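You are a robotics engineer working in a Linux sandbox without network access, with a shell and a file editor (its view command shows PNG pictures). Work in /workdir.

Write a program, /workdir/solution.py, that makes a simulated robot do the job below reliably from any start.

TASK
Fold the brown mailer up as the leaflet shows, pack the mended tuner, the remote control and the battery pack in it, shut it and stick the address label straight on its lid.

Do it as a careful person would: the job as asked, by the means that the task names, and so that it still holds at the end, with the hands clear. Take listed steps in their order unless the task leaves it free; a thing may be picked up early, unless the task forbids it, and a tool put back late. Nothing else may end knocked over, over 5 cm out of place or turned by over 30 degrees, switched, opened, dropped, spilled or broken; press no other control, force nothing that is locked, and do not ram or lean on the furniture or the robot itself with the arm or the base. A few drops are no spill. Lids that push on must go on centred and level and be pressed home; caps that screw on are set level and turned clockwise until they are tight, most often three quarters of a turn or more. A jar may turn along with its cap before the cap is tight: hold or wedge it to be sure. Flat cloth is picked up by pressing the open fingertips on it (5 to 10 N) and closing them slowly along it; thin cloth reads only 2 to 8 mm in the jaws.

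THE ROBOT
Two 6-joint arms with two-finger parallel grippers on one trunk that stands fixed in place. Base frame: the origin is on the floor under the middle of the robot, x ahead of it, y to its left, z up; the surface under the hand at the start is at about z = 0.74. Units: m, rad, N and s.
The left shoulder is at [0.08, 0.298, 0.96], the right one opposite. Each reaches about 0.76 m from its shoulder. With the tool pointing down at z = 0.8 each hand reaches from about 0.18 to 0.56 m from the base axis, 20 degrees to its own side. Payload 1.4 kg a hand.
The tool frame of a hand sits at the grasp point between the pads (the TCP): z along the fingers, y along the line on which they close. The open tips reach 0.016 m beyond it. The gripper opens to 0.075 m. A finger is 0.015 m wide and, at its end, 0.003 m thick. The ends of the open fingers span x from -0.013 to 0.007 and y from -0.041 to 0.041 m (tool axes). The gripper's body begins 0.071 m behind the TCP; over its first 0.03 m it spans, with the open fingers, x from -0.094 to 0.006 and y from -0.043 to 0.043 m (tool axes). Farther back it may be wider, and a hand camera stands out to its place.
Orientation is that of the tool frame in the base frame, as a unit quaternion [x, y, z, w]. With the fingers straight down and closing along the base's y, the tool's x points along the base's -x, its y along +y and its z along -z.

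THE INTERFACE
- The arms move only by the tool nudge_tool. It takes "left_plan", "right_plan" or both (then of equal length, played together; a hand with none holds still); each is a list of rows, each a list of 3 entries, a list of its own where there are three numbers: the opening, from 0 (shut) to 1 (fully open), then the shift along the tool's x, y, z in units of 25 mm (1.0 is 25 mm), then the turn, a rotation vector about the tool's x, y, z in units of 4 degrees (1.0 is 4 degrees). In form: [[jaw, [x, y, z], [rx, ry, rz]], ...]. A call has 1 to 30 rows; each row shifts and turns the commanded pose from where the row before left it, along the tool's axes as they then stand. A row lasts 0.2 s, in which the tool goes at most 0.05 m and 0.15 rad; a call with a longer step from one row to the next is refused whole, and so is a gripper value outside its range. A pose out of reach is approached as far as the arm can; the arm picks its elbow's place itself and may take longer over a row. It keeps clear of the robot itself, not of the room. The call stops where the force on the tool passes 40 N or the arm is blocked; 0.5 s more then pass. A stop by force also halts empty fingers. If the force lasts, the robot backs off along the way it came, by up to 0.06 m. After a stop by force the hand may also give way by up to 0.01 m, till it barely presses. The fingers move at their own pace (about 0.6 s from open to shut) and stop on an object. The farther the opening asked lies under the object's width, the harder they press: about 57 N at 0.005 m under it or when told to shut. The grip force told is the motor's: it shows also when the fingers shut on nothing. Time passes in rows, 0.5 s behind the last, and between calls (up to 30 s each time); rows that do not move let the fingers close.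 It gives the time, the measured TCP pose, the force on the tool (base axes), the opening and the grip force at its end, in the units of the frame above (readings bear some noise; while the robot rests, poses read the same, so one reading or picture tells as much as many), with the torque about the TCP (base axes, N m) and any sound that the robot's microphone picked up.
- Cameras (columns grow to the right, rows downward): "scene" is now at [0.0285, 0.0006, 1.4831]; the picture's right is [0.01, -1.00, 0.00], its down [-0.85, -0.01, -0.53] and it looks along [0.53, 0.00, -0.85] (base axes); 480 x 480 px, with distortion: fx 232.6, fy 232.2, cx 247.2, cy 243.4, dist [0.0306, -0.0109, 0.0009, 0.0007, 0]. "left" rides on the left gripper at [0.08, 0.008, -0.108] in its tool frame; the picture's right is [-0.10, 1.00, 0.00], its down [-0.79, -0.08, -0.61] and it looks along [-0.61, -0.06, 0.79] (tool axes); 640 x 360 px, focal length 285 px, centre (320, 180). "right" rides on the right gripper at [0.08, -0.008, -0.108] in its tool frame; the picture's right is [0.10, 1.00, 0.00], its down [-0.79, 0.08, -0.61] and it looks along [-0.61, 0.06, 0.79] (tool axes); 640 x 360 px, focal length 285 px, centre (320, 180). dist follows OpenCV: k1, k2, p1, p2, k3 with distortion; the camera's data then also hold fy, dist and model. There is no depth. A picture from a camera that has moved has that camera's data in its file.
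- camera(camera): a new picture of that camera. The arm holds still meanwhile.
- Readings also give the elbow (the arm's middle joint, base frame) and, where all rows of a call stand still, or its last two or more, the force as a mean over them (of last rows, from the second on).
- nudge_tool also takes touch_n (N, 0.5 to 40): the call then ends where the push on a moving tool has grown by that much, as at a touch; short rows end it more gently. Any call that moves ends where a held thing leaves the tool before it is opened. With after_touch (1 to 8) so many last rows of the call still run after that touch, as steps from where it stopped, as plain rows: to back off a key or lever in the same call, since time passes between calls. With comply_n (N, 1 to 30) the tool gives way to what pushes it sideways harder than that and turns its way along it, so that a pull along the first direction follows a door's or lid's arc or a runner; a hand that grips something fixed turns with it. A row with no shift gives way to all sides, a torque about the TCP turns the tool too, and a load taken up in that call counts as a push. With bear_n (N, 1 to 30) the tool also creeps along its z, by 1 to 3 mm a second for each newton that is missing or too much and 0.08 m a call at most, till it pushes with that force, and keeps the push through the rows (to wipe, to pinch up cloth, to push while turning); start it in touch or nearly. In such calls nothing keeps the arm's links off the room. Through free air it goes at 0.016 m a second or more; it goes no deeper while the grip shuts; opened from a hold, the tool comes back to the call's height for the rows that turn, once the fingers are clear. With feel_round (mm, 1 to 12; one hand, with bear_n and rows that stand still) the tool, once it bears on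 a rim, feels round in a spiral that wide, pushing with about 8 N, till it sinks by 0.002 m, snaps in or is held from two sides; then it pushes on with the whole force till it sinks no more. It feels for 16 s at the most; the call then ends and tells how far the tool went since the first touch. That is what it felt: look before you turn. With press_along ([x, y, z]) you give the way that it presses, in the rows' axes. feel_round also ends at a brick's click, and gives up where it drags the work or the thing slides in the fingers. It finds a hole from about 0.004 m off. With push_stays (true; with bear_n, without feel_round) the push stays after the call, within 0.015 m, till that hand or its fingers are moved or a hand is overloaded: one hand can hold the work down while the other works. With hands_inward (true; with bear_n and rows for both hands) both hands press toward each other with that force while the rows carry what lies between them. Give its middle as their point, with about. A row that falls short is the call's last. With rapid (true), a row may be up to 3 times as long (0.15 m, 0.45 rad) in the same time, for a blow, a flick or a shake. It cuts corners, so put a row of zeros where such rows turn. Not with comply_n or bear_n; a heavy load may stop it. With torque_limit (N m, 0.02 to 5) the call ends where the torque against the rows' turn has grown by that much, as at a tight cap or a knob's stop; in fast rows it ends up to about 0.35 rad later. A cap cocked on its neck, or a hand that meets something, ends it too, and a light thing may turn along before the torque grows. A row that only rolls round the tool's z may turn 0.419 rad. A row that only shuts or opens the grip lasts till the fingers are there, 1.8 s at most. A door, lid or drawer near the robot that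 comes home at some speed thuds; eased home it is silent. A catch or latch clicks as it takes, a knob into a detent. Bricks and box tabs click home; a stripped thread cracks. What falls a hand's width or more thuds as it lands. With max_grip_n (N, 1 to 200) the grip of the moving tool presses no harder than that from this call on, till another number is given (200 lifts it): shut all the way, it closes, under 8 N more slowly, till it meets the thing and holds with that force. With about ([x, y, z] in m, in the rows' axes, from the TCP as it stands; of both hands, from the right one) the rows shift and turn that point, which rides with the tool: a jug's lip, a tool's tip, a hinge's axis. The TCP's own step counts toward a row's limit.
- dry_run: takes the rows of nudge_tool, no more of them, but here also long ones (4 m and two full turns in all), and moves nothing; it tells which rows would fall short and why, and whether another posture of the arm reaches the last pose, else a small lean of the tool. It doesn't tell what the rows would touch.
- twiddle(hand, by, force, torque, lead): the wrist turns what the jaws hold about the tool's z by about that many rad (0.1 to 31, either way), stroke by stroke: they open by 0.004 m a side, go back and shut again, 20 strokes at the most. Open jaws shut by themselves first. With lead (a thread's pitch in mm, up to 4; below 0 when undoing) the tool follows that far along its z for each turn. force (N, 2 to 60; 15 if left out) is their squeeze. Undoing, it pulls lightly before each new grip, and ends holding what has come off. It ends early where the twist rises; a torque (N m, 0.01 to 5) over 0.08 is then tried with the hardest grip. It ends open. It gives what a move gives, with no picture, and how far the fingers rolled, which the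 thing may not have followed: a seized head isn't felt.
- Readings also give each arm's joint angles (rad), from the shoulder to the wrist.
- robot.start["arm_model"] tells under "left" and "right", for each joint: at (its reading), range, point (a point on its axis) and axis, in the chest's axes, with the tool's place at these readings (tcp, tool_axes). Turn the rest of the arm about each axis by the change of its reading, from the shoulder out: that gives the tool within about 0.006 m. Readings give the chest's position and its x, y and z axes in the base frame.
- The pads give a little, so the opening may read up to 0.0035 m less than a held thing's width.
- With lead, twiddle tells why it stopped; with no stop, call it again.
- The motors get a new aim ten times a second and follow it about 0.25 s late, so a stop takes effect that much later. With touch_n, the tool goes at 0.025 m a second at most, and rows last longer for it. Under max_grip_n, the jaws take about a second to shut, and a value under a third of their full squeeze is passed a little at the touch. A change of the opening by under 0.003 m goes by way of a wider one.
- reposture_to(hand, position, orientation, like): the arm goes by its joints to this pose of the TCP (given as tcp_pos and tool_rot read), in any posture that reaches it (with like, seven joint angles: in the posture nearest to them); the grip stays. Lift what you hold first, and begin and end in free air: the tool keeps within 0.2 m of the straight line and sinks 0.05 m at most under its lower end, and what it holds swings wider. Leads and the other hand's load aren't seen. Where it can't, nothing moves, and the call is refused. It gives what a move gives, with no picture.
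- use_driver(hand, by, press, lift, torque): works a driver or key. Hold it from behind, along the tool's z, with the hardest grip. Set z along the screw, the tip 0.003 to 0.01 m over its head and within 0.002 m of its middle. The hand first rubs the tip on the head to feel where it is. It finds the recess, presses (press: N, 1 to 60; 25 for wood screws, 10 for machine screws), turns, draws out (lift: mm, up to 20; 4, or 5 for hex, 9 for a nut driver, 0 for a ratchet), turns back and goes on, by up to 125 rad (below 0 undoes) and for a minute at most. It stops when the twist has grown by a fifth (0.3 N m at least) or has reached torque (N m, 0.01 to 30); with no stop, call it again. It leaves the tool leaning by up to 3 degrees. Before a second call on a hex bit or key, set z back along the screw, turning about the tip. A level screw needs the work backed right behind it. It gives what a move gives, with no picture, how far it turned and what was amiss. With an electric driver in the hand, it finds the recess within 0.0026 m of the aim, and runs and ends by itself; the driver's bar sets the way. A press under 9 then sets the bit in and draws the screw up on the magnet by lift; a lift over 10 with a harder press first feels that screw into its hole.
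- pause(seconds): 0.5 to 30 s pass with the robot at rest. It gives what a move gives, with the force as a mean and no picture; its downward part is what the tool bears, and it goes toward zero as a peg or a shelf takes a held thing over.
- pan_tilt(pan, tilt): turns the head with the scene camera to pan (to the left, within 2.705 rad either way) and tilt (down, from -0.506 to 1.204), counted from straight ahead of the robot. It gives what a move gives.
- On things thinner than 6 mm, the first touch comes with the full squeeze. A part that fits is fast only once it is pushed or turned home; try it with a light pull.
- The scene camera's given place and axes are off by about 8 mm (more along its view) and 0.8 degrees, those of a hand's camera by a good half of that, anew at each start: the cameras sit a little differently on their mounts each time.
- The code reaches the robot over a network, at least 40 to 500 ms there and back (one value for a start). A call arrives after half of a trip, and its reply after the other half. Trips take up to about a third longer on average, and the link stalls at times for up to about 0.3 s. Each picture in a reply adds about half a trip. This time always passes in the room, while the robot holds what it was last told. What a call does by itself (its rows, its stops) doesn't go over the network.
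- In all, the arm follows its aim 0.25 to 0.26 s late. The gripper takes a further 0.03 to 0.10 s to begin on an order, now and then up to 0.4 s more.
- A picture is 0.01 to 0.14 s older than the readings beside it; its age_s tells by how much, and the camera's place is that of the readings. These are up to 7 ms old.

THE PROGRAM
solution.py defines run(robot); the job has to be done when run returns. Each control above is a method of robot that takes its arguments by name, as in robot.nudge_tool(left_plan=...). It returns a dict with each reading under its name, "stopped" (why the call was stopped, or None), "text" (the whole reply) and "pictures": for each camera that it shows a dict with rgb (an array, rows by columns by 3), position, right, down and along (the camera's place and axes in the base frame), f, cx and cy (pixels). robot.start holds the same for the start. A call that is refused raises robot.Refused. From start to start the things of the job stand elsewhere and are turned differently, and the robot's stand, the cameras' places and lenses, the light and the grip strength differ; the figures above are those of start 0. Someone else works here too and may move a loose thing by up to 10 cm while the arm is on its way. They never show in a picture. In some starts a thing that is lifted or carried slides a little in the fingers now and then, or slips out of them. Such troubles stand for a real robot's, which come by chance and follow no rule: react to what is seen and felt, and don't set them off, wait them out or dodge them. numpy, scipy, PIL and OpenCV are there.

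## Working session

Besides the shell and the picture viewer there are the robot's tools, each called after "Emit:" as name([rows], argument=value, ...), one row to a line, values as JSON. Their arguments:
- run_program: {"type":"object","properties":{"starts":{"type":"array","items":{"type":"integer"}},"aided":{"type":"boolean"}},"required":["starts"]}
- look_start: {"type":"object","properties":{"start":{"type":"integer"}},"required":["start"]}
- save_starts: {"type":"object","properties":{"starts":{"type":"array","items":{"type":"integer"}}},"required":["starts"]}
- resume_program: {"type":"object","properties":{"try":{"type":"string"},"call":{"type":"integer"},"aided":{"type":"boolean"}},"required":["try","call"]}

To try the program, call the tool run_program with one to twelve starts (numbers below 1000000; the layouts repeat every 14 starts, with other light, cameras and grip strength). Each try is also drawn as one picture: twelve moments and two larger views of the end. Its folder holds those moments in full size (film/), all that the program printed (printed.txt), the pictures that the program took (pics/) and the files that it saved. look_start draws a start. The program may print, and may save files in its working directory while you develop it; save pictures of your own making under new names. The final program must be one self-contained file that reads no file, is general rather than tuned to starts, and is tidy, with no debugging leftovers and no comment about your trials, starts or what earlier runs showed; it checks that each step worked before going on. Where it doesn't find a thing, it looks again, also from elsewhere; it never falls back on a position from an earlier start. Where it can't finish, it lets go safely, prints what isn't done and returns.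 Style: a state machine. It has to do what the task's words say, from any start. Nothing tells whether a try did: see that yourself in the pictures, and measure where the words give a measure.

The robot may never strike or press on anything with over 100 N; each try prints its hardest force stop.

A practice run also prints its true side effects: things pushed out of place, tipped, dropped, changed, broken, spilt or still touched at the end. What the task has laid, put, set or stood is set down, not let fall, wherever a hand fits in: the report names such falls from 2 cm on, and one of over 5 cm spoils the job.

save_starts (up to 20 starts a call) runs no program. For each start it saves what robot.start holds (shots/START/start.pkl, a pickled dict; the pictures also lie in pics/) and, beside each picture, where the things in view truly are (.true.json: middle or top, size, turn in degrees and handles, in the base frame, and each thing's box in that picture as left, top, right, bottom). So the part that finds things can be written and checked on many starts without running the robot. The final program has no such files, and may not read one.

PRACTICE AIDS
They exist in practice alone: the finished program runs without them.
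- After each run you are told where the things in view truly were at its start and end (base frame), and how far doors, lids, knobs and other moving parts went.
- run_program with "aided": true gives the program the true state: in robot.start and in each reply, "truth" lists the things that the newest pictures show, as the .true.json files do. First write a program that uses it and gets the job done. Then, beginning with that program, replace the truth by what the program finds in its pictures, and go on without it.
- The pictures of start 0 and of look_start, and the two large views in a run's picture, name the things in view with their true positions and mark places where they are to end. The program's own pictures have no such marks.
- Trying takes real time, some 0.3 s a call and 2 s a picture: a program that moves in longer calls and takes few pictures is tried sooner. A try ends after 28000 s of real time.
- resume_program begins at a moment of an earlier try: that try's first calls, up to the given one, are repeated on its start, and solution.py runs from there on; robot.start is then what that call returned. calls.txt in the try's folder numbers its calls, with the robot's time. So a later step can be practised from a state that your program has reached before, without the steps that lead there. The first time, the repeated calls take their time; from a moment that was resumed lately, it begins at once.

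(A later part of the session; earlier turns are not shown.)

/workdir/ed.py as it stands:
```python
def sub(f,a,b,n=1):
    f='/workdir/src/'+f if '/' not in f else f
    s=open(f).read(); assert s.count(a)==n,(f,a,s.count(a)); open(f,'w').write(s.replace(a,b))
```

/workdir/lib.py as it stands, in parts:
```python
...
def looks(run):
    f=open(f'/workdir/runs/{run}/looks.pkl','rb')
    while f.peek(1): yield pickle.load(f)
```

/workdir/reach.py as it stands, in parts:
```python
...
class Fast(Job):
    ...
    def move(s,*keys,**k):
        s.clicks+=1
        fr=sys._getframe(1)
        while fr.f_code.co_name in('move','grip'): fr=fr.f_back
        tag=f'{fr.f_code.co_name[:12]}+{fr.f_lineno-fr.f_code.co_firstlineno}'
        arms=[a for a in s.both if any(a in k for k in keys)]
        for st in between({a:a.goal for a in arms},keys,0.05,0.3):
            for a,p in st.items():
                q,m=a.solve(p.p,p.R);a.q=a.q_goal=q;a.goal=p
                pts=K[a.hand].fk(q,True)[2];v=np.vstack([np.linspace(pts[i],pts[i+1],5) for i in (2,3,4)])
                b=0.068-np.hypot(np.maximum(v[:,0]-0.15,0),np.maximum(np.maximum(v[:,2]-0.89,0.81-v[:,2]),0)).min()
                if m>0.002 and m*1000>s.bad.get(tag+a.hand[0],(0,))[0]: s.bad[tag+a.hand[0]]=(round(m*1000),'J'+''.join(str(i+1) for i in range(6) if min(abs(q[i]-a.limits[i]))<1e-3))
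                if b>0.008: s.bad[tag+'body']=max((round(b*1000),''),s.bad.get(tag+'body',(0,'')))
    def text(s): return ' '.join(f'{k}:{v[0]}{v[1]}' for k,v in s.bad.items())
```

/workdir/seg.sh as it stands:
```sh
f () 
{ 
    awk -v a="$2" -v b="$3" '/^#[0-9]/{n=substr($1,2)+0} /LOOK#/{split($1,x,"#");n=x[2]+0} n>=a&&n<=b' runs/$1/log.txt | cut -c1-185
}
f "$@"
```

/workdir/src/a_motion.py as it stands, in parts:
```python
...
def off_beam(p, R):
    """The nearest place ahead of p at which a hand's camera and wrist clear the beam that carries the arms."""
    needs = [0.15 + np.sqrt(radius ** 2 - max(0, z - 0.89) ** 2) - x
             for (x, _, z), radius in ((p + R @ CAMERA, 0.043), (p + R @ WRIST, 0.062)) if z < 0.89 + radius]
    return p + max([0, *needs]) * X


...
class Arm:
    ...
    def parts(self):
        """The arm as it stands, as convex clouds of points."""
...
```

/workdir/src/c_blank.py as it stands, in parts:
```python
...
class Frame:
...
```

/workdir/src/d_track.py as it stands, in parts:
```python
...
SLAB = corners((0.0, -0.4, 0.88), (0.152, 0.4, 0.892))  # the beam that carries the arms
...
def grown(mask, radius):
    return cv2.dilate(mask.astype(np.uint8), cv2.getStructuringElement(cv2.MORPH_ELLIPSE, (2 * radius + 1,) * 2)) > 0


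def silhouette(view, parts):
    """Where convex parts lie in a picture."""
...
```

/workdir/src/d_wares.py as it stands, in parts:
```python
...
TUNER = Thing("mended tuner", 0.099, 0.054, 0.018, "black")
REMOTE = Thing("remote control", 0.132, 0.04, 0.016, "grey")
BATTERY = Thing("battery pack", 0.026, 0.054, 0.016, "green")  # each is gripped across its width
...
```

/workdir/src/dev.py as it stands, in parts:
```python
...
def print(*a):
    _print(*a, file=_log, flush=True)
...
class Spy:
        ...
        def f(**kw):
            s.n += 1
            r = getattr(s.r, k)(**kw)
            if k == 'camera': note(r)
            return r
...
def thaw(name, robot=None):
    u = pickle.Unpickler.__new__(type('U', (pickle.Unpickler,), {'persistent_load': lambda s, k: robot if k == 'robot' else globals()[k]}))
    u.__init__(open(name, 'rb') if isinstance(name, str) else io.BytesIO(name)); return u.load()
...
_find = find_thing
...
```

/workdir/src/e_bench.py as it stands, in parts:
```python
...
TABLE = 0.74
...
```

```bash
cd /workdir; python3 - <<'E'
from ed import sub
sub('./reach.py',"                if b>0.008:","                ob=(off_beam(p.p,p.R)-p.p)[0]\n                if ob>0.003: s.bad[tag+'beam']=max((round(ob*1000),a.hand[0]),s.bad.get(tag+'beam',(0,'')))\n                if b>0.008:")
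E
time python3 scan.py front,ears,left "(-0.05,0.03,0.11)" "(0.40,0.42,0.44,0.46)" "(-18,-12,-6,0,6,12)" | sed 's/raise_f/rf/g; s/fold_ea/fe/g; s/square_/sq/g; s/   */  /g'
```

```text
== front y -0.05  cols yaw (-18, -12, -6, 0, 6, 12)
0.4 .  .  rf+24body:11  rf+24beam:20l  rf+24beam:31l  rf+24beam:40l  
0.42 .  .  .  rf+28r:3J4  rf+28r:12J4  rf+28r:21J4  
0.44 .  .  .  rf+28r:5J4  rf+28r:15J4  rf+28r:24J4  
0.46 .  .  .  rf+28r:8J4  rf+28r:18J4  rf+28r:27J4  
== front y 0.03  cols yaw (-18, -12, -6, 0, 6, 12)
0.4 .  .  rf+24body:13  rf+24beam:20l  rf+24beam:31l  rf+24beam:40l  
0.42 .  .  .  rf+24body:11  rf+24body:13  rf+24beam:20l  
0.44 .  .  .  .  rf+20r:7J34  rf+28r:17J34  
0.46 .  .  .  rf+20r:14J34  rf+28r:14J34  rf+20r:29J34  
== front y 0.11  cols yaw (-18, -12, -6, 0, 6, 12)
0.4 .  rf+24l:6J3  rf+24l:13J3  rf+24beam:20l  rf+24beam:31l  rf+24beam:40l  
0.42 .  .  rf+24l:5J3  rf+24l:9J3  rf+24beam:11l  rf+28r:29J34  
0.44 .  .  .  rf+20r:4J3  rf+20r:13J3  rf+20r:21J3  
0.46 .  .  .  rf+20r:10J3  rf+20r:18J3  rf+20r:26J3  
== ears y -0.05  cols yaw (-18, -12, -6, 0, 6, 12)
0.4 fe+7beam:82r  fe+7beam:66r  fe+7beam:47r  fe+7beam:25r  .  .  
0.42 fe+7beam:62r  fe+7beam:46r  fe+7beam:27r  fe+7beam:5r  .  .  
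0.44 sq+10l:65J34  fe+7beam:26r  fe+7beam:7r  .  .  .  
0.46 sq+10l:81J34  sq+10l:18J3  sq+10l:7J3  .  .  fe+7r:8J3  
== ears y 0.03  cols yaw (-18, -12, -6, 0, 6, 12)
0.4 fe+7beam:82r  fe+7beam:66r  fe+7beam:47r  fe+7beam:25r  .  .  
0.42 fe+7beam:62r  fe+7beam:46r  fe+7beam:27r  fe+7beam:5r  .  .  
0.44 sq+11l:45J34  fe+7beam:26r  sq+10l:11J34  .  .  .  
0.46 sq+10l:55J34  sq+10l:42J34  sq+10l:28J34  .  .  fe+7r:6J3  
== ears y 0.11  cols yaw (-18, -12, -6, 0, 6, 12)
0.4 fe+7beam:82r  fe+7beam:66r  fe+7beam:47r  fe+7beam:25r  .  .  
0.42 fe+7beam:62r  fe+7beam:46r  fe+7beam:27r  sq+11l:10J46  .  .  
0.44 sq+11l:70J34  fe+7beam:26r  sq+10l:16J4  sq+10l:8J4  .  .  
0.46 sq+11l:56J34  sq+11l:60J34  sq+11l:66J34  sq+10l:11J4  .  fe+7r:8J3  
== left y -0.05  cols yaw (-18, -12, -6, 0, 6, 12)
0.4 .  .  .  fe+7beam:25l  fe+7beam:47l  fe+7beam:66l  
0.42 .  .  .  fe+7beam:5l  fe+7beam:27l  fe+7beam:46l  
0.44 fe+7l:8J3  .  .  .  fe+7beam:7l  fe+7beam:26l  
0.46 fe+7l:15J3  fe+7l:3J3  .  .  .  fe+7beam:6l  
== left y 0.03  cols yaw (-18, -12, -6, 0, 6, 12)
0.4 .  .  .  fe+7beam:25l  fe+7beam:47l  fe+7beam:66l  
0.42 fe+7l:3J3  .  .  fe+7beam:5l  fe+7beam:27l  fe+7beam:46l  
0.44 fe+7l:9J3  .  .  .  fe+7beam:7l  fe+7beam:26l  
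0.46 fe+7l:16J3  fe+7l:5J3  .  .  .  fe+7beam:6l  
== left y 0.11  cols yaw (-18, -12, -6, 0, 6, 12)
0.4 roll_si+16l:3J4  .  .  fe+7beam:25l  fe+7beam:47l  fe+7beam:66l  
0.42 fe+7l:40J34  .  .  fe+7beam:5l  fe+7beam:27l  fe+7beam:46l  
0.44 fe+7l:58J34  fe+7l:4J3  .  .  fe+7beam:7l  fe+7beam:26l  
0.46 fe+7l:76J34  fe+7l:10J3  .  .  .  fe+7beam:6l  
real	0m17.884s
user	0m17.994s
sys	0m0.060s
```

```bash
cd /workdir; for s in 29 31 32 35 36 38 39 41; do echo "=== $s"; awk '/^## raise_front_wall/{p=1} /^## hold_right/{exit} /^## release/{if(p)exit} p' runs/099_start$s/log.txt | grep -E '\+(20|22|23|24|26|28):|slide|bear_on\+3' | cut -c1-130 | sed 's/raise_front_wall//'; done
```

```text
=== 29
#205 +20: (416,49)y0 t17 B=80 Lid=-2 rfe=1 | re(1,0,0)F(-7,-2,-2)w2.2
#207 +22: (420,49)y-1 t17 B=81 Lid=-4 rw=-1 | le(-3,4,-8)F(-2,-1,2)
#211 +23: (434,39)y-8 t10 F=14 Lid=-2 lo=-0 ro=2 rw=-7 | le(10,5,-2)F(0,0,3) re(2,-3,-5)F(1,0,6)w2.2
#212 +24: (430,39)y-7 t5 F=41 B=86 | le(18,-2,4)F(-2,-1,4)w2.8
#213 +26: (420,39)y-7 t2 F=86 B=80 Lid=3 | le(-1,-6,-5)F(-4,-3,2)w2.5
#214 +28: (423,53)y-2 t2 F=88 B=72 Lid=-1 ro=1 rw=0 | re(-1,0,-2)F(-5,2,1)
#220 slide+8: (440,36)y5 t4 B=71 | le(3,3,-1)F(-3,3,2)w2.2
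#222 bear_on+3: (439,37)y5  | le(-2,2,-5)F(0,-2,13)w2.2
=== 31
#155 +20: (415,-23)y-4 t16 B=78 Lid=-1 rfe=1 | re(-1,1,-2)F(-5,-1,-1)w2.0
#157 +22: (422,-24)y-5 t17 B=79 Lid=-4 | le(-5,6,-10)F(0,0,2)
#158 +23: (431,-39)y-10 t10 F=12 Lid=-1 lo=0 ro=2 rw=-6 | le(1,3,0)F(0,1,2) re(0,-4,-7)F(-3,1,4)w2.0
#159 +24: (424,-40)y-9 t6 F=38 B=86 Lid=1 | le(6,-6,10)F(0,-3,4)w2.6
#160 +26: (423,-39)y-11 F=88 B=79 ro=1 | le(1,-5,-7)F(-3,-3,2)w2.4
#161 +28: (431,-26)y-6 B=73 Lid=-0 rw=-0 | re(-1,-1,-4)F(-7,2,1)
#167 slide+8: (440,-40)y0 t2 B=70 | le(5,7,-3)F(-3,4,2)w2.0
#169 bear_on+3: (439,-40)y0  | le(0,1,-1)F(0,-2,12)w2.2
=== 32
#161 +20: (420,19)y-1 t17 Lid=-0 rfe=1 | re(1,0,-1)F(-6,-1,-2)w2.0
#163 +22: (425,19)y-2 t17 B=79 Lid=-2 | le(-5,5,-8)F(1,1,2)
#164 +23: (436,7)y-8 t11 F=14 lo=-0 ro=2 rw=-7 | le(4,3,1)F(-2,1,3) re(0,-3,-9)F(0,1,6)w2.0
#165 +24: (428,5)y-7 t5 F=40 B=86 Lid=0 | le(9,-5,8)F(0,-2,3)w2.6
#166 +26: (427,6)y-7 t1 F=88 B=82 ro=1 | le(2,-8,-4)F(-4,-4,3)w2.3
#167 +28: (429,19)y-4 t1 F=90 B=72 rw=-0 | re(-1,0,-4)F(-7,2,0)
#173 slide+8: (442,7)y3 t3 F=88 B=69 | le(4,3,0)F(-3,3,2)w2.3
#175 bear_on+3: (439,9)y2  | le(-1,2,-2)F(-1,-2,14)w2.3
=== 35
#173 +20: (408,4)y-2 t16 B=76 Lid=0 rfe=1 | re(0,0,-2)F(-4,-2,-1)w1.9
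#175 +22: (418,4)y-3 t17 B=78 Lid=-3 | le(0,4,-9)F(-2,-1,2)
#179 +23: (430,-12)y-10 t8 F=15 B=92 ro=2 rw=-8 | le(10,6,-6)F(-4,2,4) re(0,-4,-7)F(0,2,5)w1.9
#180 +24: (426,-13)y-10 t5 F=40 B=87 Lid=-2 lo=0 | le(18,-4,8)F(0,-2,-1)w3.0
#181 +26: (413,-11)y-10 t1 F=88 B=78 Lid=2 ro=1 | le(-3,-6,-5)F(-3,-4,2)w2.3
#182 +28: (418,6)y-4 t1 F=90 B=72 rw=-0 | re(-1,-1,-3)F(-3,1,0)
#188 slide+8: (442,-15)y2 t2 B=70 | le(4,4,-1)F(-3,4,2)w2.3
#190 bear_on+3: (437,-13)y2  | le(-2,1,-2)F(1,-3,14)w2.3
=== 36
#176 +20: (443,7)y-1 t17 B=79 Lid=-7 lfe=1 rfe=1 | re(1,1,3)F(-3,-1,0)w2.0
#178 +22: (443,7)y-2 t17 lo=2 | le(-6,4,-7)F(1,0,2)
#179 +23: (457,-11)y-10 t8 F=2 B=96 Lid=-8 rw=-7 | le(-6,5,-9)F(0,1,2) re(-3,-6,-12)F(1,-1,4)w2.0
#180 +24: (454,-12)y-9 t3 F=39 B=90 | le(3,-5,10)F(0,-2,-2)w3.4
#181 +26: (450,-13)y-7 F=86 Lid=-10 lo=0 rw=-6 | le(7,-12,10)F(-4,0,8)w2.7
#182 +28: (454,-11)y-5 B=71 rw=1 | re(-1,0,-2)F(-6,3,0)
#188 slide+8: (448,-11)y3 B=65 ro=0 | le(17,-6,12)F(4,-2,0)w2.4
#190 bear_on+3: (448,-11)y3 F=90 | le(3,0,-1)F(-4,4,9)w2.4
=== 38
#171 +20: (424,72)y1 t17 B=85 Lid=-5 rfe=1 | re(0,0,-1)F(-7,-3,-2)w2.0
#173 +22: (425,72)y0 t17 lo=2 | le(-6,4,-4)F(1,0,2)
#177 +23: (439,61)y-5 t10 F=10 lo=-0 ro=2 rw=-5 | le(0,3,-2)F(-1,1,3) re(1,-1,-4)F(2,0,6)w2.0
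#178 +24: (433,60)y-4 t4 F=41 | le(9,-5,8)F(0,-1,4)w2.3
#179 +26: (435,62)y-5 t1 F=88 rfe=-0 | le(7,-6,-2)F(-3,-3,2)w2.3
#180 +28: (431,67)y-2 t1 B=72 ro=1 rw=0 | re(-2,0,-4)F(-7,2,1)
#186 slide+8: (442,58)y6 t2 B=70 | le(5,-1,1)F(-2,3,2)w2.3
#188 bear_on+3: (440,60)y6  | le(-1,1,-2)F(-3,-1,12)w2.3
=== 39
#144 +20: (419,0)y-4 t16 B=78 Lid=-1 lfe=1 rfe=1 | re(-1,0,-1)F(-7,-2,-3)w2.0
#146 +22: (423,0)y-5 t17 B=78 | le(-6,5,-8)F(0,-1,2)
#150 +23: (435,-14)y-11 t10 F=11 B=92 rw=-6 | le(1,1,0)F(1,-2,2) re(1,-3,-5)F(2,1,5)w2.0
#151 +24: (429,-16)y-10 t6 F=37 B=88 lo=-0 | le(6,-9,12)F(0,-3,3)w2.6
#152 +26: (428,-15)y-10 F=88 B=81 | le(3,-11,-3)F(-4,-4,2)w2.3
#153 +28: (434,-1)y-6 F=89 B=72 rw=-0 | re(-1,0,-4)F(-8,2,1)
#159 slide+8: (441,-15)y2 t1 B=69 | le(5,1,0)F(-4,3,1)w2.2
#161 bear_on+3: (440,-15)y2  | le(0,0,-1)F(-4,1,10)w2.2
=== 41
#131 +20: (421,77)y0 t16 B=77 Lid=1 lfe=1 rfe=1 | re(0,0,0)F(-3,-1,0)w2.0
#133 +22: (427,78)y-1 t17  | le(-7,6,-7)F(1,1,4)
#134 +23: (439,63)y-7 t11 F=9 Lid=2 lo=0 ro=2 rw=-6 | le(1,2,2)F(2,-1,3) re(3,-4,-6)F(0,0,7)w2.0
#135 +24: (434,63)y-6 t6 F=37 B=82 Lid=5 | le(6,-6,11)F(1,-4,4)w2.8
#136 +26: (434,64)y-7 F=88 B=76 ro=1 | le(5,-6,-6)F(-4,-5,2)w2.4
#137 +28: (440,76)y-2 B=74 Lid=2 rw=-0 | re(1,-1,-2)F(-8,1,0)
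#143 slide+8: (442,63)y5 t1 B=70 | le(8,5,-1)F(1,1,3)w2.2
#145 bear_on+3: (441,63)y5  | le(1,1,-1)F(-4,0,11)w2.2
```

```bash
cd /workdir; grep -E 'FIND batt|^#.*seek' runs/099_start30/log.txt | head -10 | cut -c1-150; grep -E 'FIND batt' runs/099_start32/log.txt | head -12; ls runs/099_start30/pics | grep png | sed -n 14,24p | tr '\n' ' '; cat pv.py; grep -h 'FIND' runs/099_*/log.txt | awk '{print $2,$3,$4}' | sort | awk '{k=$1" "$2; a[k]=a[k]" "substr($3,2)} END{for(k in a) print k,a[k]}' | cut -c1-260
```

```text
   FIND batter scene m1.12 [741. 185.] 25.0 err(1,2,-1.0) z0.748 t0
#45 seek+7: (424,-30)y-2  | le(-4,-3,-4)F(-8,0,0)
   FIND batter left m0.64 [671. 211.] 60.0 err(-69,28,34.0) z0.748 t0
#49 seek+7: (424,-30)y-2  | le(-6,1,1)F(4,0,0)
   FIND batter left m0.56 [304. 209.] 20.0 err(-436,26,-6.0) z0.748 t0
#52 seek+7: (424,-30)y-2  | le(-2,-1,-3)F(-9,0,-1)
   FIND batter left m0.55 [608. 209.] 75.0 err(-132,26,-41.0) z0.748 t0
#56 seek+7: (424,-30)y-2  | le(-5,1,-2)F(4,2,0)
   FIND batter left m0.43 [684. 333.] 70.0 err(-56,150,44.0) z0.748 t0
   FIND batter scene m1.13 [742. 185.] 25.0 err(2,2,-1.0) z0.748 t0
   FIND batter scene m1.55 [657. 284.] -40.0 err(3,5,4.0) z0.748 t0
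   FIND batter scene m1.58 [657. 283.] -40.0 err(3,4,4.0) z0.748 t0
   FIND batter left m1.78 [660. 281.] -45.0 err(6,2,-1.0) z0.748 t0
   FIND batter left m0.52 [471. -81.] -56.0 err(2,-3,-4.0) z0.751 t0
   FIND batter scene m1.10 [476. -77.] -50.0 err(7,1,2.0) z0.751 t0
   FIND batter left m0.61 [465. 176.] 40.0 err(-4,254,2.0) z0.751 t0
   FIND batter left m0.61 [315. 186.] 72.5 err(-154,264,34.5) z0.751 t0
   FIND batter left m0.63 [607. 353.] -67.5 err(138,431,-15.5) z0.751 t0
   FIND batter left m0.49 [648. 590.] -66.0 err(179,668,-14.0) z0.751 t0
   FIND batter left m0.49 [475. -85.] -62.9 err(3,-4,-9.9) z0.751 t0
   FIND batter scene m1.11 [480. -81.] -55.0 err(8,-0,-2.0) z0.751 t0
   FIND batter left m0.61 [467. 178.] 40.0 err(-5,259,3.0) z0.751 t0
047_right.png 051_right.png 054_right.png 058_scene.png 063_left.png 067_left.png 072_left.png 075_left.png 076_scene.png 077_left.png 078_right.png import sys,glob; from lib import *
run=sys.argv[1]; ims=[]
for n in sys.argv[2:]:
    p=glob.glob(f'/workdir/runs/{run}/pics/{int(n):03d}_*.png')[0] if int(n)>=0 else sorted(glob.glob(f'/workdir/runs/{run}/pics/*.png'))[int(n)]
    i=cv2.imread(p)[...,::-1]
    if 'scene' in p: i=cv2.resize(i[130:310,80:400],None,fx=2,fy=2,interpolation=cv2.INTER_CUBIC)
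    ims.append(i)
save(grid(ims,2 if len(ims)>1 else 1))
batter left  0.42 0.43 0.43 0.46 0.47 0.48 0.49 0.49 0.50 0.51 0.52 0.53 0.55 0.56 0.56 0.56 0.56 0.56 0.56 0.59 0.60 0.60 0.61 0.61 0.61 0.61 0.61 0.62 0.63 0.64 0.64 0.64 0.65 0.65 0.65 0.65 0.66 0.92 1.11 1.29 1.31 1.45 1.49 1.52 1.58 1.60 1.64 1.68 1.69 1.
mended scene  1.11 1.11 1.15 1.19 1.20 1.20 1.20 1.21 1.22 1.24 1.28 1.28 1.30 1.32 1.34 1.34 1.36 1.39 1.41 1.44 1.53
remote scene  1.21 1.27 1.60 1.64 1.72 1.76 1.77 1.78 1.79 1.79 1.80 1.81 1.81 1.84 1.86 1.89
laid p  eft eft eft eft eft eft eft eft eft eft
remote left  1.36 1.46 1.55 1.58 1.60 1.60 1.60 1.62 1.64 1.66 1.72 1.73 1.74 1.74 1.77
addres scene  1.33 1.42 1.56 1.67
mended left  1.31 1.34 1.34 1.36 1.38 1.41 1.46 1.47 1.50 1.51 1.52 1.55 1.55 1.56 1.58 1.59 1.59 1.59 1.60 1.61 1.61 1.61 1.65 1.66
addres right  1.60 1.63 1.69 1.77
batter scene  1.06 1.09 1.10 1.10 1.11 1.11 1.12 1.13 1.15 1.15 1.17 1.27 1.32 1.38 1.41 1.51 1.53 1.55 1.57 1.58 1.59 1.63 1.67 1.71 1.76 1.79
addres left  1.44 1.45 1.64 1.69 1.79 1.79 1.79 1.82
```

```bash
cd /workdir; python3 pv.py 099_start30 63 72; grep -h 'FIND mended scene' runs/099_*/log.txt | sort | head -6; grep -h 'FIND remote scene' runs/099_*/log.txt | sort | head -3;  grep -h 'FIND batter left m0.9\|FIND batter left m1.[0-3]' runs/099_*/log.txt
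```

```text
   FIND mended scene m1.11 [543. 341.] -13.5 err(-5,2,-0.5) z0.749 t0
   FIND mended scene m1.11 [543. 341.] -13.5 err(-5,2,-0.5) z0.749 t0
   FIND mended scene m1.15 [619. 331.] 3.5 err(4,3,0.5) z0.749 t0
   FIND mended scene m1.19 [598. 285.] 5.0 err(4,0,-2.0) z0.749 t0
   FIND mended scene m1.20 [596. 285.] 5.0 err(2,0,-2.0) z0.749 t0
   FIND mended scene m1.20 [596. 286.] 6.5 err(2,1,-0.5) z0.749 t0
   FIND remote scene m1.21 [229. 226.] -2.0 err(5,3,-1.0) z0.748 t0
   FIND remote scene m1.27 [223. 240.] 25.0 err(1,-3,1.0) z0.748 t0
   FIND remote scene m1.60 [245. 236.] 19.0 err(1,-2,1.0) z0.748 t0
   FIND batter left m1.31 [478. -76.] -53.8 err(-1,-6,-1.8) z0.751 t0
   FIND batter left m1.29 [475. -72.] -51.5 err(2,-2,0.5) z0.751 t0
   FIND batter left m0.92 [473. -83.] -51.3 err(-2,-4,-0.3) z0.751 t0
   FIND batter left m1.11 [482. -52.] -49.2 err(-0,-7,-0.2) z0.751 t0
```

View /workdir/v/a.png

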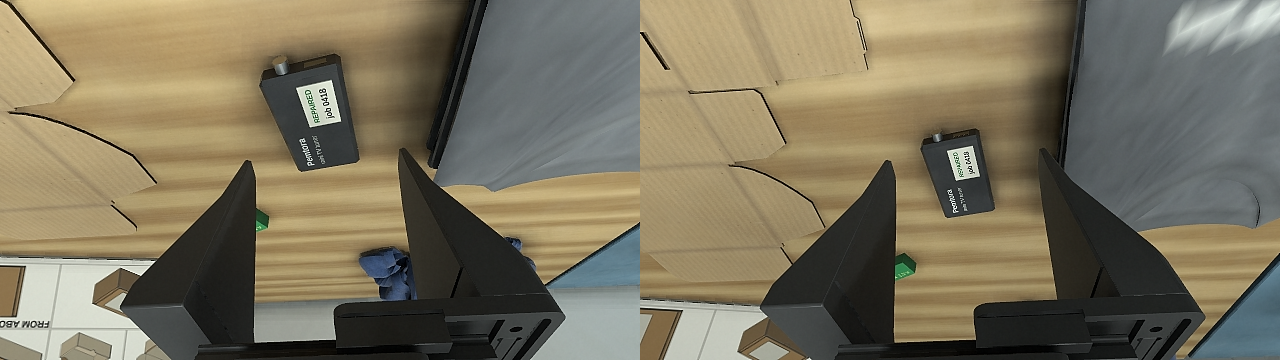

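```bash
cd /workdir; cat > fm.py <<'E'
from lib import *
import glob
for s in (33,35,36,38):
    L=[l for l in looks(f'099_start{s}')]
    for n,tag,b in L[-9::4]:
        j,views,_,T=thaw(b); v=views[-1]; v.rgb=cv2.imdecode(v.rgb,1)
        grey = v.rgb[..., 0] < 1.5 * v.rgb[..., 2] + 10
        v.robot = grown(silhouette(v, [SLAB] + j.left.parts() + j.right.parts()), 3) & grey
        import lib
        print(s,tag,[(t.name[:3],round(float(m),2),f.o[:2].round(2)) for t in (TUNER,REMOTE,BATTERY) for f,m in [lib._find(v,t,Frame([0.5,0.2,TABLE],0),0.42)]])
E
python3 fm.py; sed -n 1,75p src/j_lid.py
```

```text
33 tuck_in+13 [('men', 0.96, array([0.31, 0.48])), ('rem', 0.79, array([0.3 , 0.49])), ('bat', 0.58, array([ 0.64, -0.22]))]
33 drag+13 [('men', 0.91, array([ 0.87, -0.13])), ('rem', 0.73, array([ 0.88, -0.13])), ('bat', 0.54, array([0.52, 0.19]))]
33 label_on_lid+4 [('men', 1.02, array([0.81, 0.5 ])), ('rem', 0.96, array([0.61, 0.35])), ('bat', 0.49, array([ 0.64, -0.22]))]
35 bend_tuck+3 [('men', 1.2, array([0.47, 0.04])), ('rem', 1.12, array([0.42, 0.  ])), ('bat', 1.2, array([ 0.47, -0.05]))]
35 drag+13 [('men', 0.78, array([0.26, 0.36])), ('rem', 0.7, array([0.38, 0.38])), ('bat', 0.58, array([0.48, 0.28]))]
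35 label_on_lid+4 [('men', 1.0, array([0.72, 0.41])), ('rem', 0.92, array([ 0.49, -0.05])), ('bat', 0.46, array([ 0.57, -0.19]))]
36 drag+13 [('men', 0.99, array([0.33, 0.35])), ('rem', 0.77, array([0.31, 0.34])), ('bat', 0.5, array([0.48, 0.26]))]
36 drag+13 [('men', 0.75, array([0.83, 0.36])), ('rem', 0.73, array([ 0.75, -0.09])), ('bat', 0.64, array([0.46, 0.19]))]
36 label_on_lid+4 [('men', 0.82, array([0.72, 0.47])), ('rem', 0.99, array([ 0.46, -0.09])), ('bat', 0.57, array([0.25, 0.23]))]
38 drag+13 [('men', 0.69, array([0.15, 0.63])), ('rem', 1.05, array([ 0.81, -0.02])), ('bat', 0.52, array([0.52, 0.26]))]
38 drag+13 [('men', 0.96, array([0.76, 0.62])), ('rem', 0.77, array([0.25, 0.63])), ('bat', 0.57, array([0.53, 0.18]))]
38 label_on_lid+4 [('men', 1.04, array([0.76, 0.5 ])), ('rem', 1.08, array([ 0.49, -0.04])), ('bat', 0.44, array([0.18, 0.48]))]


# ---------------------------------------------------------------- shutting the lid

SHUT = {"back": 88.5, "lid": 93, "tuck": 86, LEFT_WING: 90, RIGHT_WING: 90}


class Lid(Goods):
    def by_tuck(self, deg, jaw=0.0, out=0.0, down=0.0):
        """The left hand's pinch on its end of the tuck flap."""
        pose = self.on("tuck", {**self.folds, "tuck": deg}, (0.292 + out * sind(30), 0.064 + out * cosd(30), CARD / 2), ori(-120, 90, -90), jaw)
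        return {self.left: pose.but(push=-down * Z)}

    def cup(self, arm, lid, v, ahead=0.036, behind=0.0, inward=0.0, closing=0.0):
        """The fingers round the lid's side edge, one behind the lid and one ahead of it, against the wing."""
        s = arm.side
        return self.on("lid", {"back": self.folds["back"], "lid": lid}, (0.212, s * v, (ahead - behind) / 2),
                       ori(-s * 106, 90, -s * 90), ahead + behind, (0, -s * inward, closing))

    def bend_lid_wings(self):
        """Each hand takes its wing; one holds the lid while the other bends its wing far in."""
        left, right = self.both

        def wing(arm, deg, jaw=0.0, out=0.0, down=0.0):
            return {arm: self.by_wing(arm, self.folds["back"], self.folds["lid"], deg, 45, jaw, -down * Z, out, 0.216)}

        def as_they_stand(jaw, out=0.0):
            return {**wing(left, self.folds[LEFT_WING], jaw, out), **wing(right, self.folds[RIGHT_WING], jaw, out)}

        if self.folds[RIGHT_WING] < 35:
            self.move({right: self.at((-0.04, -0.22, 0.13), ori(0, 38), 0.04)}, speed=0.2)
            self.carry_tray(self.closing_place)
        self.move({arm: self.at((-0.01, arm.side * 0.23, 0.16), ori(-arm.side * 60, 45), 0.05) for arm in self.both}, speed=0.2)
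        if min(self.folds[panel] for panel in WINGS) < 52:
            self.move(as_they_stand(0.05, 0.06), speed=0.15)
            self.locate("lid", *WINGS)
            self.move(as_they_stand(0.05, 0.05), as_they_stand(0.05), speed=0.08)
            self.grip(self.both, 0.0, 60, rest=5)
            require(all(holds(arm, ONE_CARD) for arm in self.both), "a wing is not between the fingers")
            self.folds.update(back=88, lid=6)
            self.box = Frame(self.closing_place.o + 0.022 * X, self.closing_place.yaw)
            self.move(*[{**wing(left, deg, down=2), **wing(right, 20, down=2)} for deg in (35, 70, 95, 125)], speed=0.06)
            self.move(*[wing(left, deg, down=2) for deg in (95, 66)], *[wing(right, deg, down=2) for deg in (45, 70, 95, 125)], speed=0.06)
            self.folds.update(dict.fromkeys(WINGS, 62))
            self.move(wing(right, 95), as_they_stand(0.0), speed=0.08)
            self.grip(self.both, 0.03, rest=4)
            self.move(as_they_stand(0.03, 0.06))
            self.folds.update(back=86, lid=0)
        return "bend_tuck"

    def bend_tuck(self):
        left, right = self.both
        self.move({**self.by_tuck(self.folds["tuck"], 0.05, 0.07), right: self.cup(right, self.folds["lid"], 0.17)})
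        self.locate("lid", "tuck", *WINGS)
        require(min(self.folds[panel] for panel in WINGS) > 45, "the lid's wings do not stay bent")
        if self.folds["tuck"] < 28:
            self.move(self.by_tuck(self.folds["tuck"], 0.05, 0.05), self.by_tuck(self.folds["tuck"], 0.05), speed=0.08)
            self.grip([left], 0.0, 60, rest=5)
            require(holds(left, ONE_CARD), "the tuck flap is not between the fingers")
            self.folds.update(back=88, lid=3)
            self.move(*[self.by_tuck(deg, down=3) for deg in np.linspace(self.folds["tuck"], 88, 5)], speed=0.06)
            self.move(self.by_tuck(65, down=1), self.by_tuck(42), speed=0.08)
            self.grip([left], 0.03, rest=4)
            self.move(self.by_tuck(42, 0.03, 0.08))
            self.folds.update(back=86, lid=0, tuck=38)
        return "lower_lid"

    def lower_lid(self):
        """Both hands push the wings in and lower the lid till the wings are between the side walls; the right one then clamps its wing to the lid."""
        left, right = self.both

        def cups(lid, v, **more):
            return {arm: self.cup(arm, lid, v, **more) for arm in self.both}

        self.move(cups(self.folds["lid"], 0.165, behind=0.03))
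```

```bash
cd /workdir; bash seg.sh 099_start37 256 273 | cut -c1-170; echo; bash seg.sh 099_start41 240 256| cut -c1-170; echo; bash seg.sh 099_start29 345 356| cut -c1-170
```

```text
#256 raise_side+27: (458,75)y24 F=86 lt=48 li=6 ro=2 | le(12,39,-49)F(2,19,-9)
#257 raise_side+28: (454,87)y23 t2 lt=42 | le(15,20,-33)F(0,5,-4)
## roll_side call 257 t 406 11:40:34
#258 roll_side+16: (438,114)y24 t11 lt=34 li=1 ro=11 | le(10,17,-31)F(0,3,-12)
   LOOK#262 roll_side+17 q0.18 2.2s mv(11,9,-1) err(13,-3,-3.5) B=88/92 lo=55/2
roll_side: the mailer does not look as it should
## FAILED roll_side
## release call 265 t 409 11:41:04
#268 release+12: (439,113)y24 t14 F=83 B=86 lfe=1 rfe=84 lt=27 ro=14 | le(2,1,6)F(0,4,5) re(5,-2,5)F(0,-1,2)
#269 release+13: (426,110)y24 t36 F=47 rfe=88 lt=24 ro=7 rt=2 ri=1 | le(27,-9,-2)F(1,-2,-3) re(0,-1,-2)F(0,0,-3)
   !! the right forearm leant on something, up to 16 N | stopped in row 25 (right hand): the arm was blocked; the commanded pose is now the measured one
#272 release+14: (390,14)y37 t54 lfe=-0 lo=-0 lt=20 | le(0,0,0)F(-1,0,0) re(0,0,0)F(-1,0,0)
release: the arms were stopped in row 25 (right hand): the arm was blocked; the commanded pose is now the measured one
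## FAILED release
## release call 276 t 429 11:42:01
## assess call 278 t 432 11:42:03

   LOOK#243 raise_side+20 q0.38 0.4s mv(1,2,-0) err(1,2,-0.2) 
#244 raise_side+21: (411,49)y18 t15 rfe=87 rbe=90 ro=15 | re(-1,-5,2)F(3,1,8)w2.0
#245 raise_side+22: (411,49)y18 t15  | le(-4,2,-4)F(1,2,2)
#246 raise_side+23: (413,36)y23 t3 rfe=103 rbe=97 lo=2 lt=30 li=10 ro=3 | le(-4,11,-17)F(1,10,-3) re(6,-14,3)F(-3,-7,13)w2.4
   LOOK#250 raise_side+25 q0.26 2.7s mv(-4,-28,3) err(4,-5,-1.6) B=97/92 lo=7/2
raise_side: the finger did not get under the side
## FAILED raise_side
## release call 253 t 351 11:38:21
#256 release+12: (415,29)y23 t5 B=88 rfe=99 rbe=93 lt=27 li=8 ro=5 | le(0,4,-6)F(0,1,0) re(7,-3,5)F(1,-1,0)

#345 roll_side+22: (413,28)y12  | le(-6,5,-7)F(2,-3,-1)w11.2
#346 roll_side+23: (413,28)y12  | le(-6,5,-7)F(0,-3,-1)
roll_side: the inner wall did not come down against the ears
## FAILED roll_side
## release call 350 t 581 11:43:46
#353 release+12: (414,24)y12 t1 B=85 rfe=86 rbe=86 | le(-1,0,-1)F(0,1,0) re(4,-2,4)F(-2,-1,2)
#354 release+13: (414,25)y12 F=52 rbe=60 | le(0,1,-1)F(1,0,-1) re(0,-1,-1)F(2,-1,-2)
#355 release+14: (414,25)y12  | le(0,0,-1)F(-3,-2,-1) re(-1,2,-1)F(-1,3,-2)
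## assess call 355 t 594 11:44:07
```

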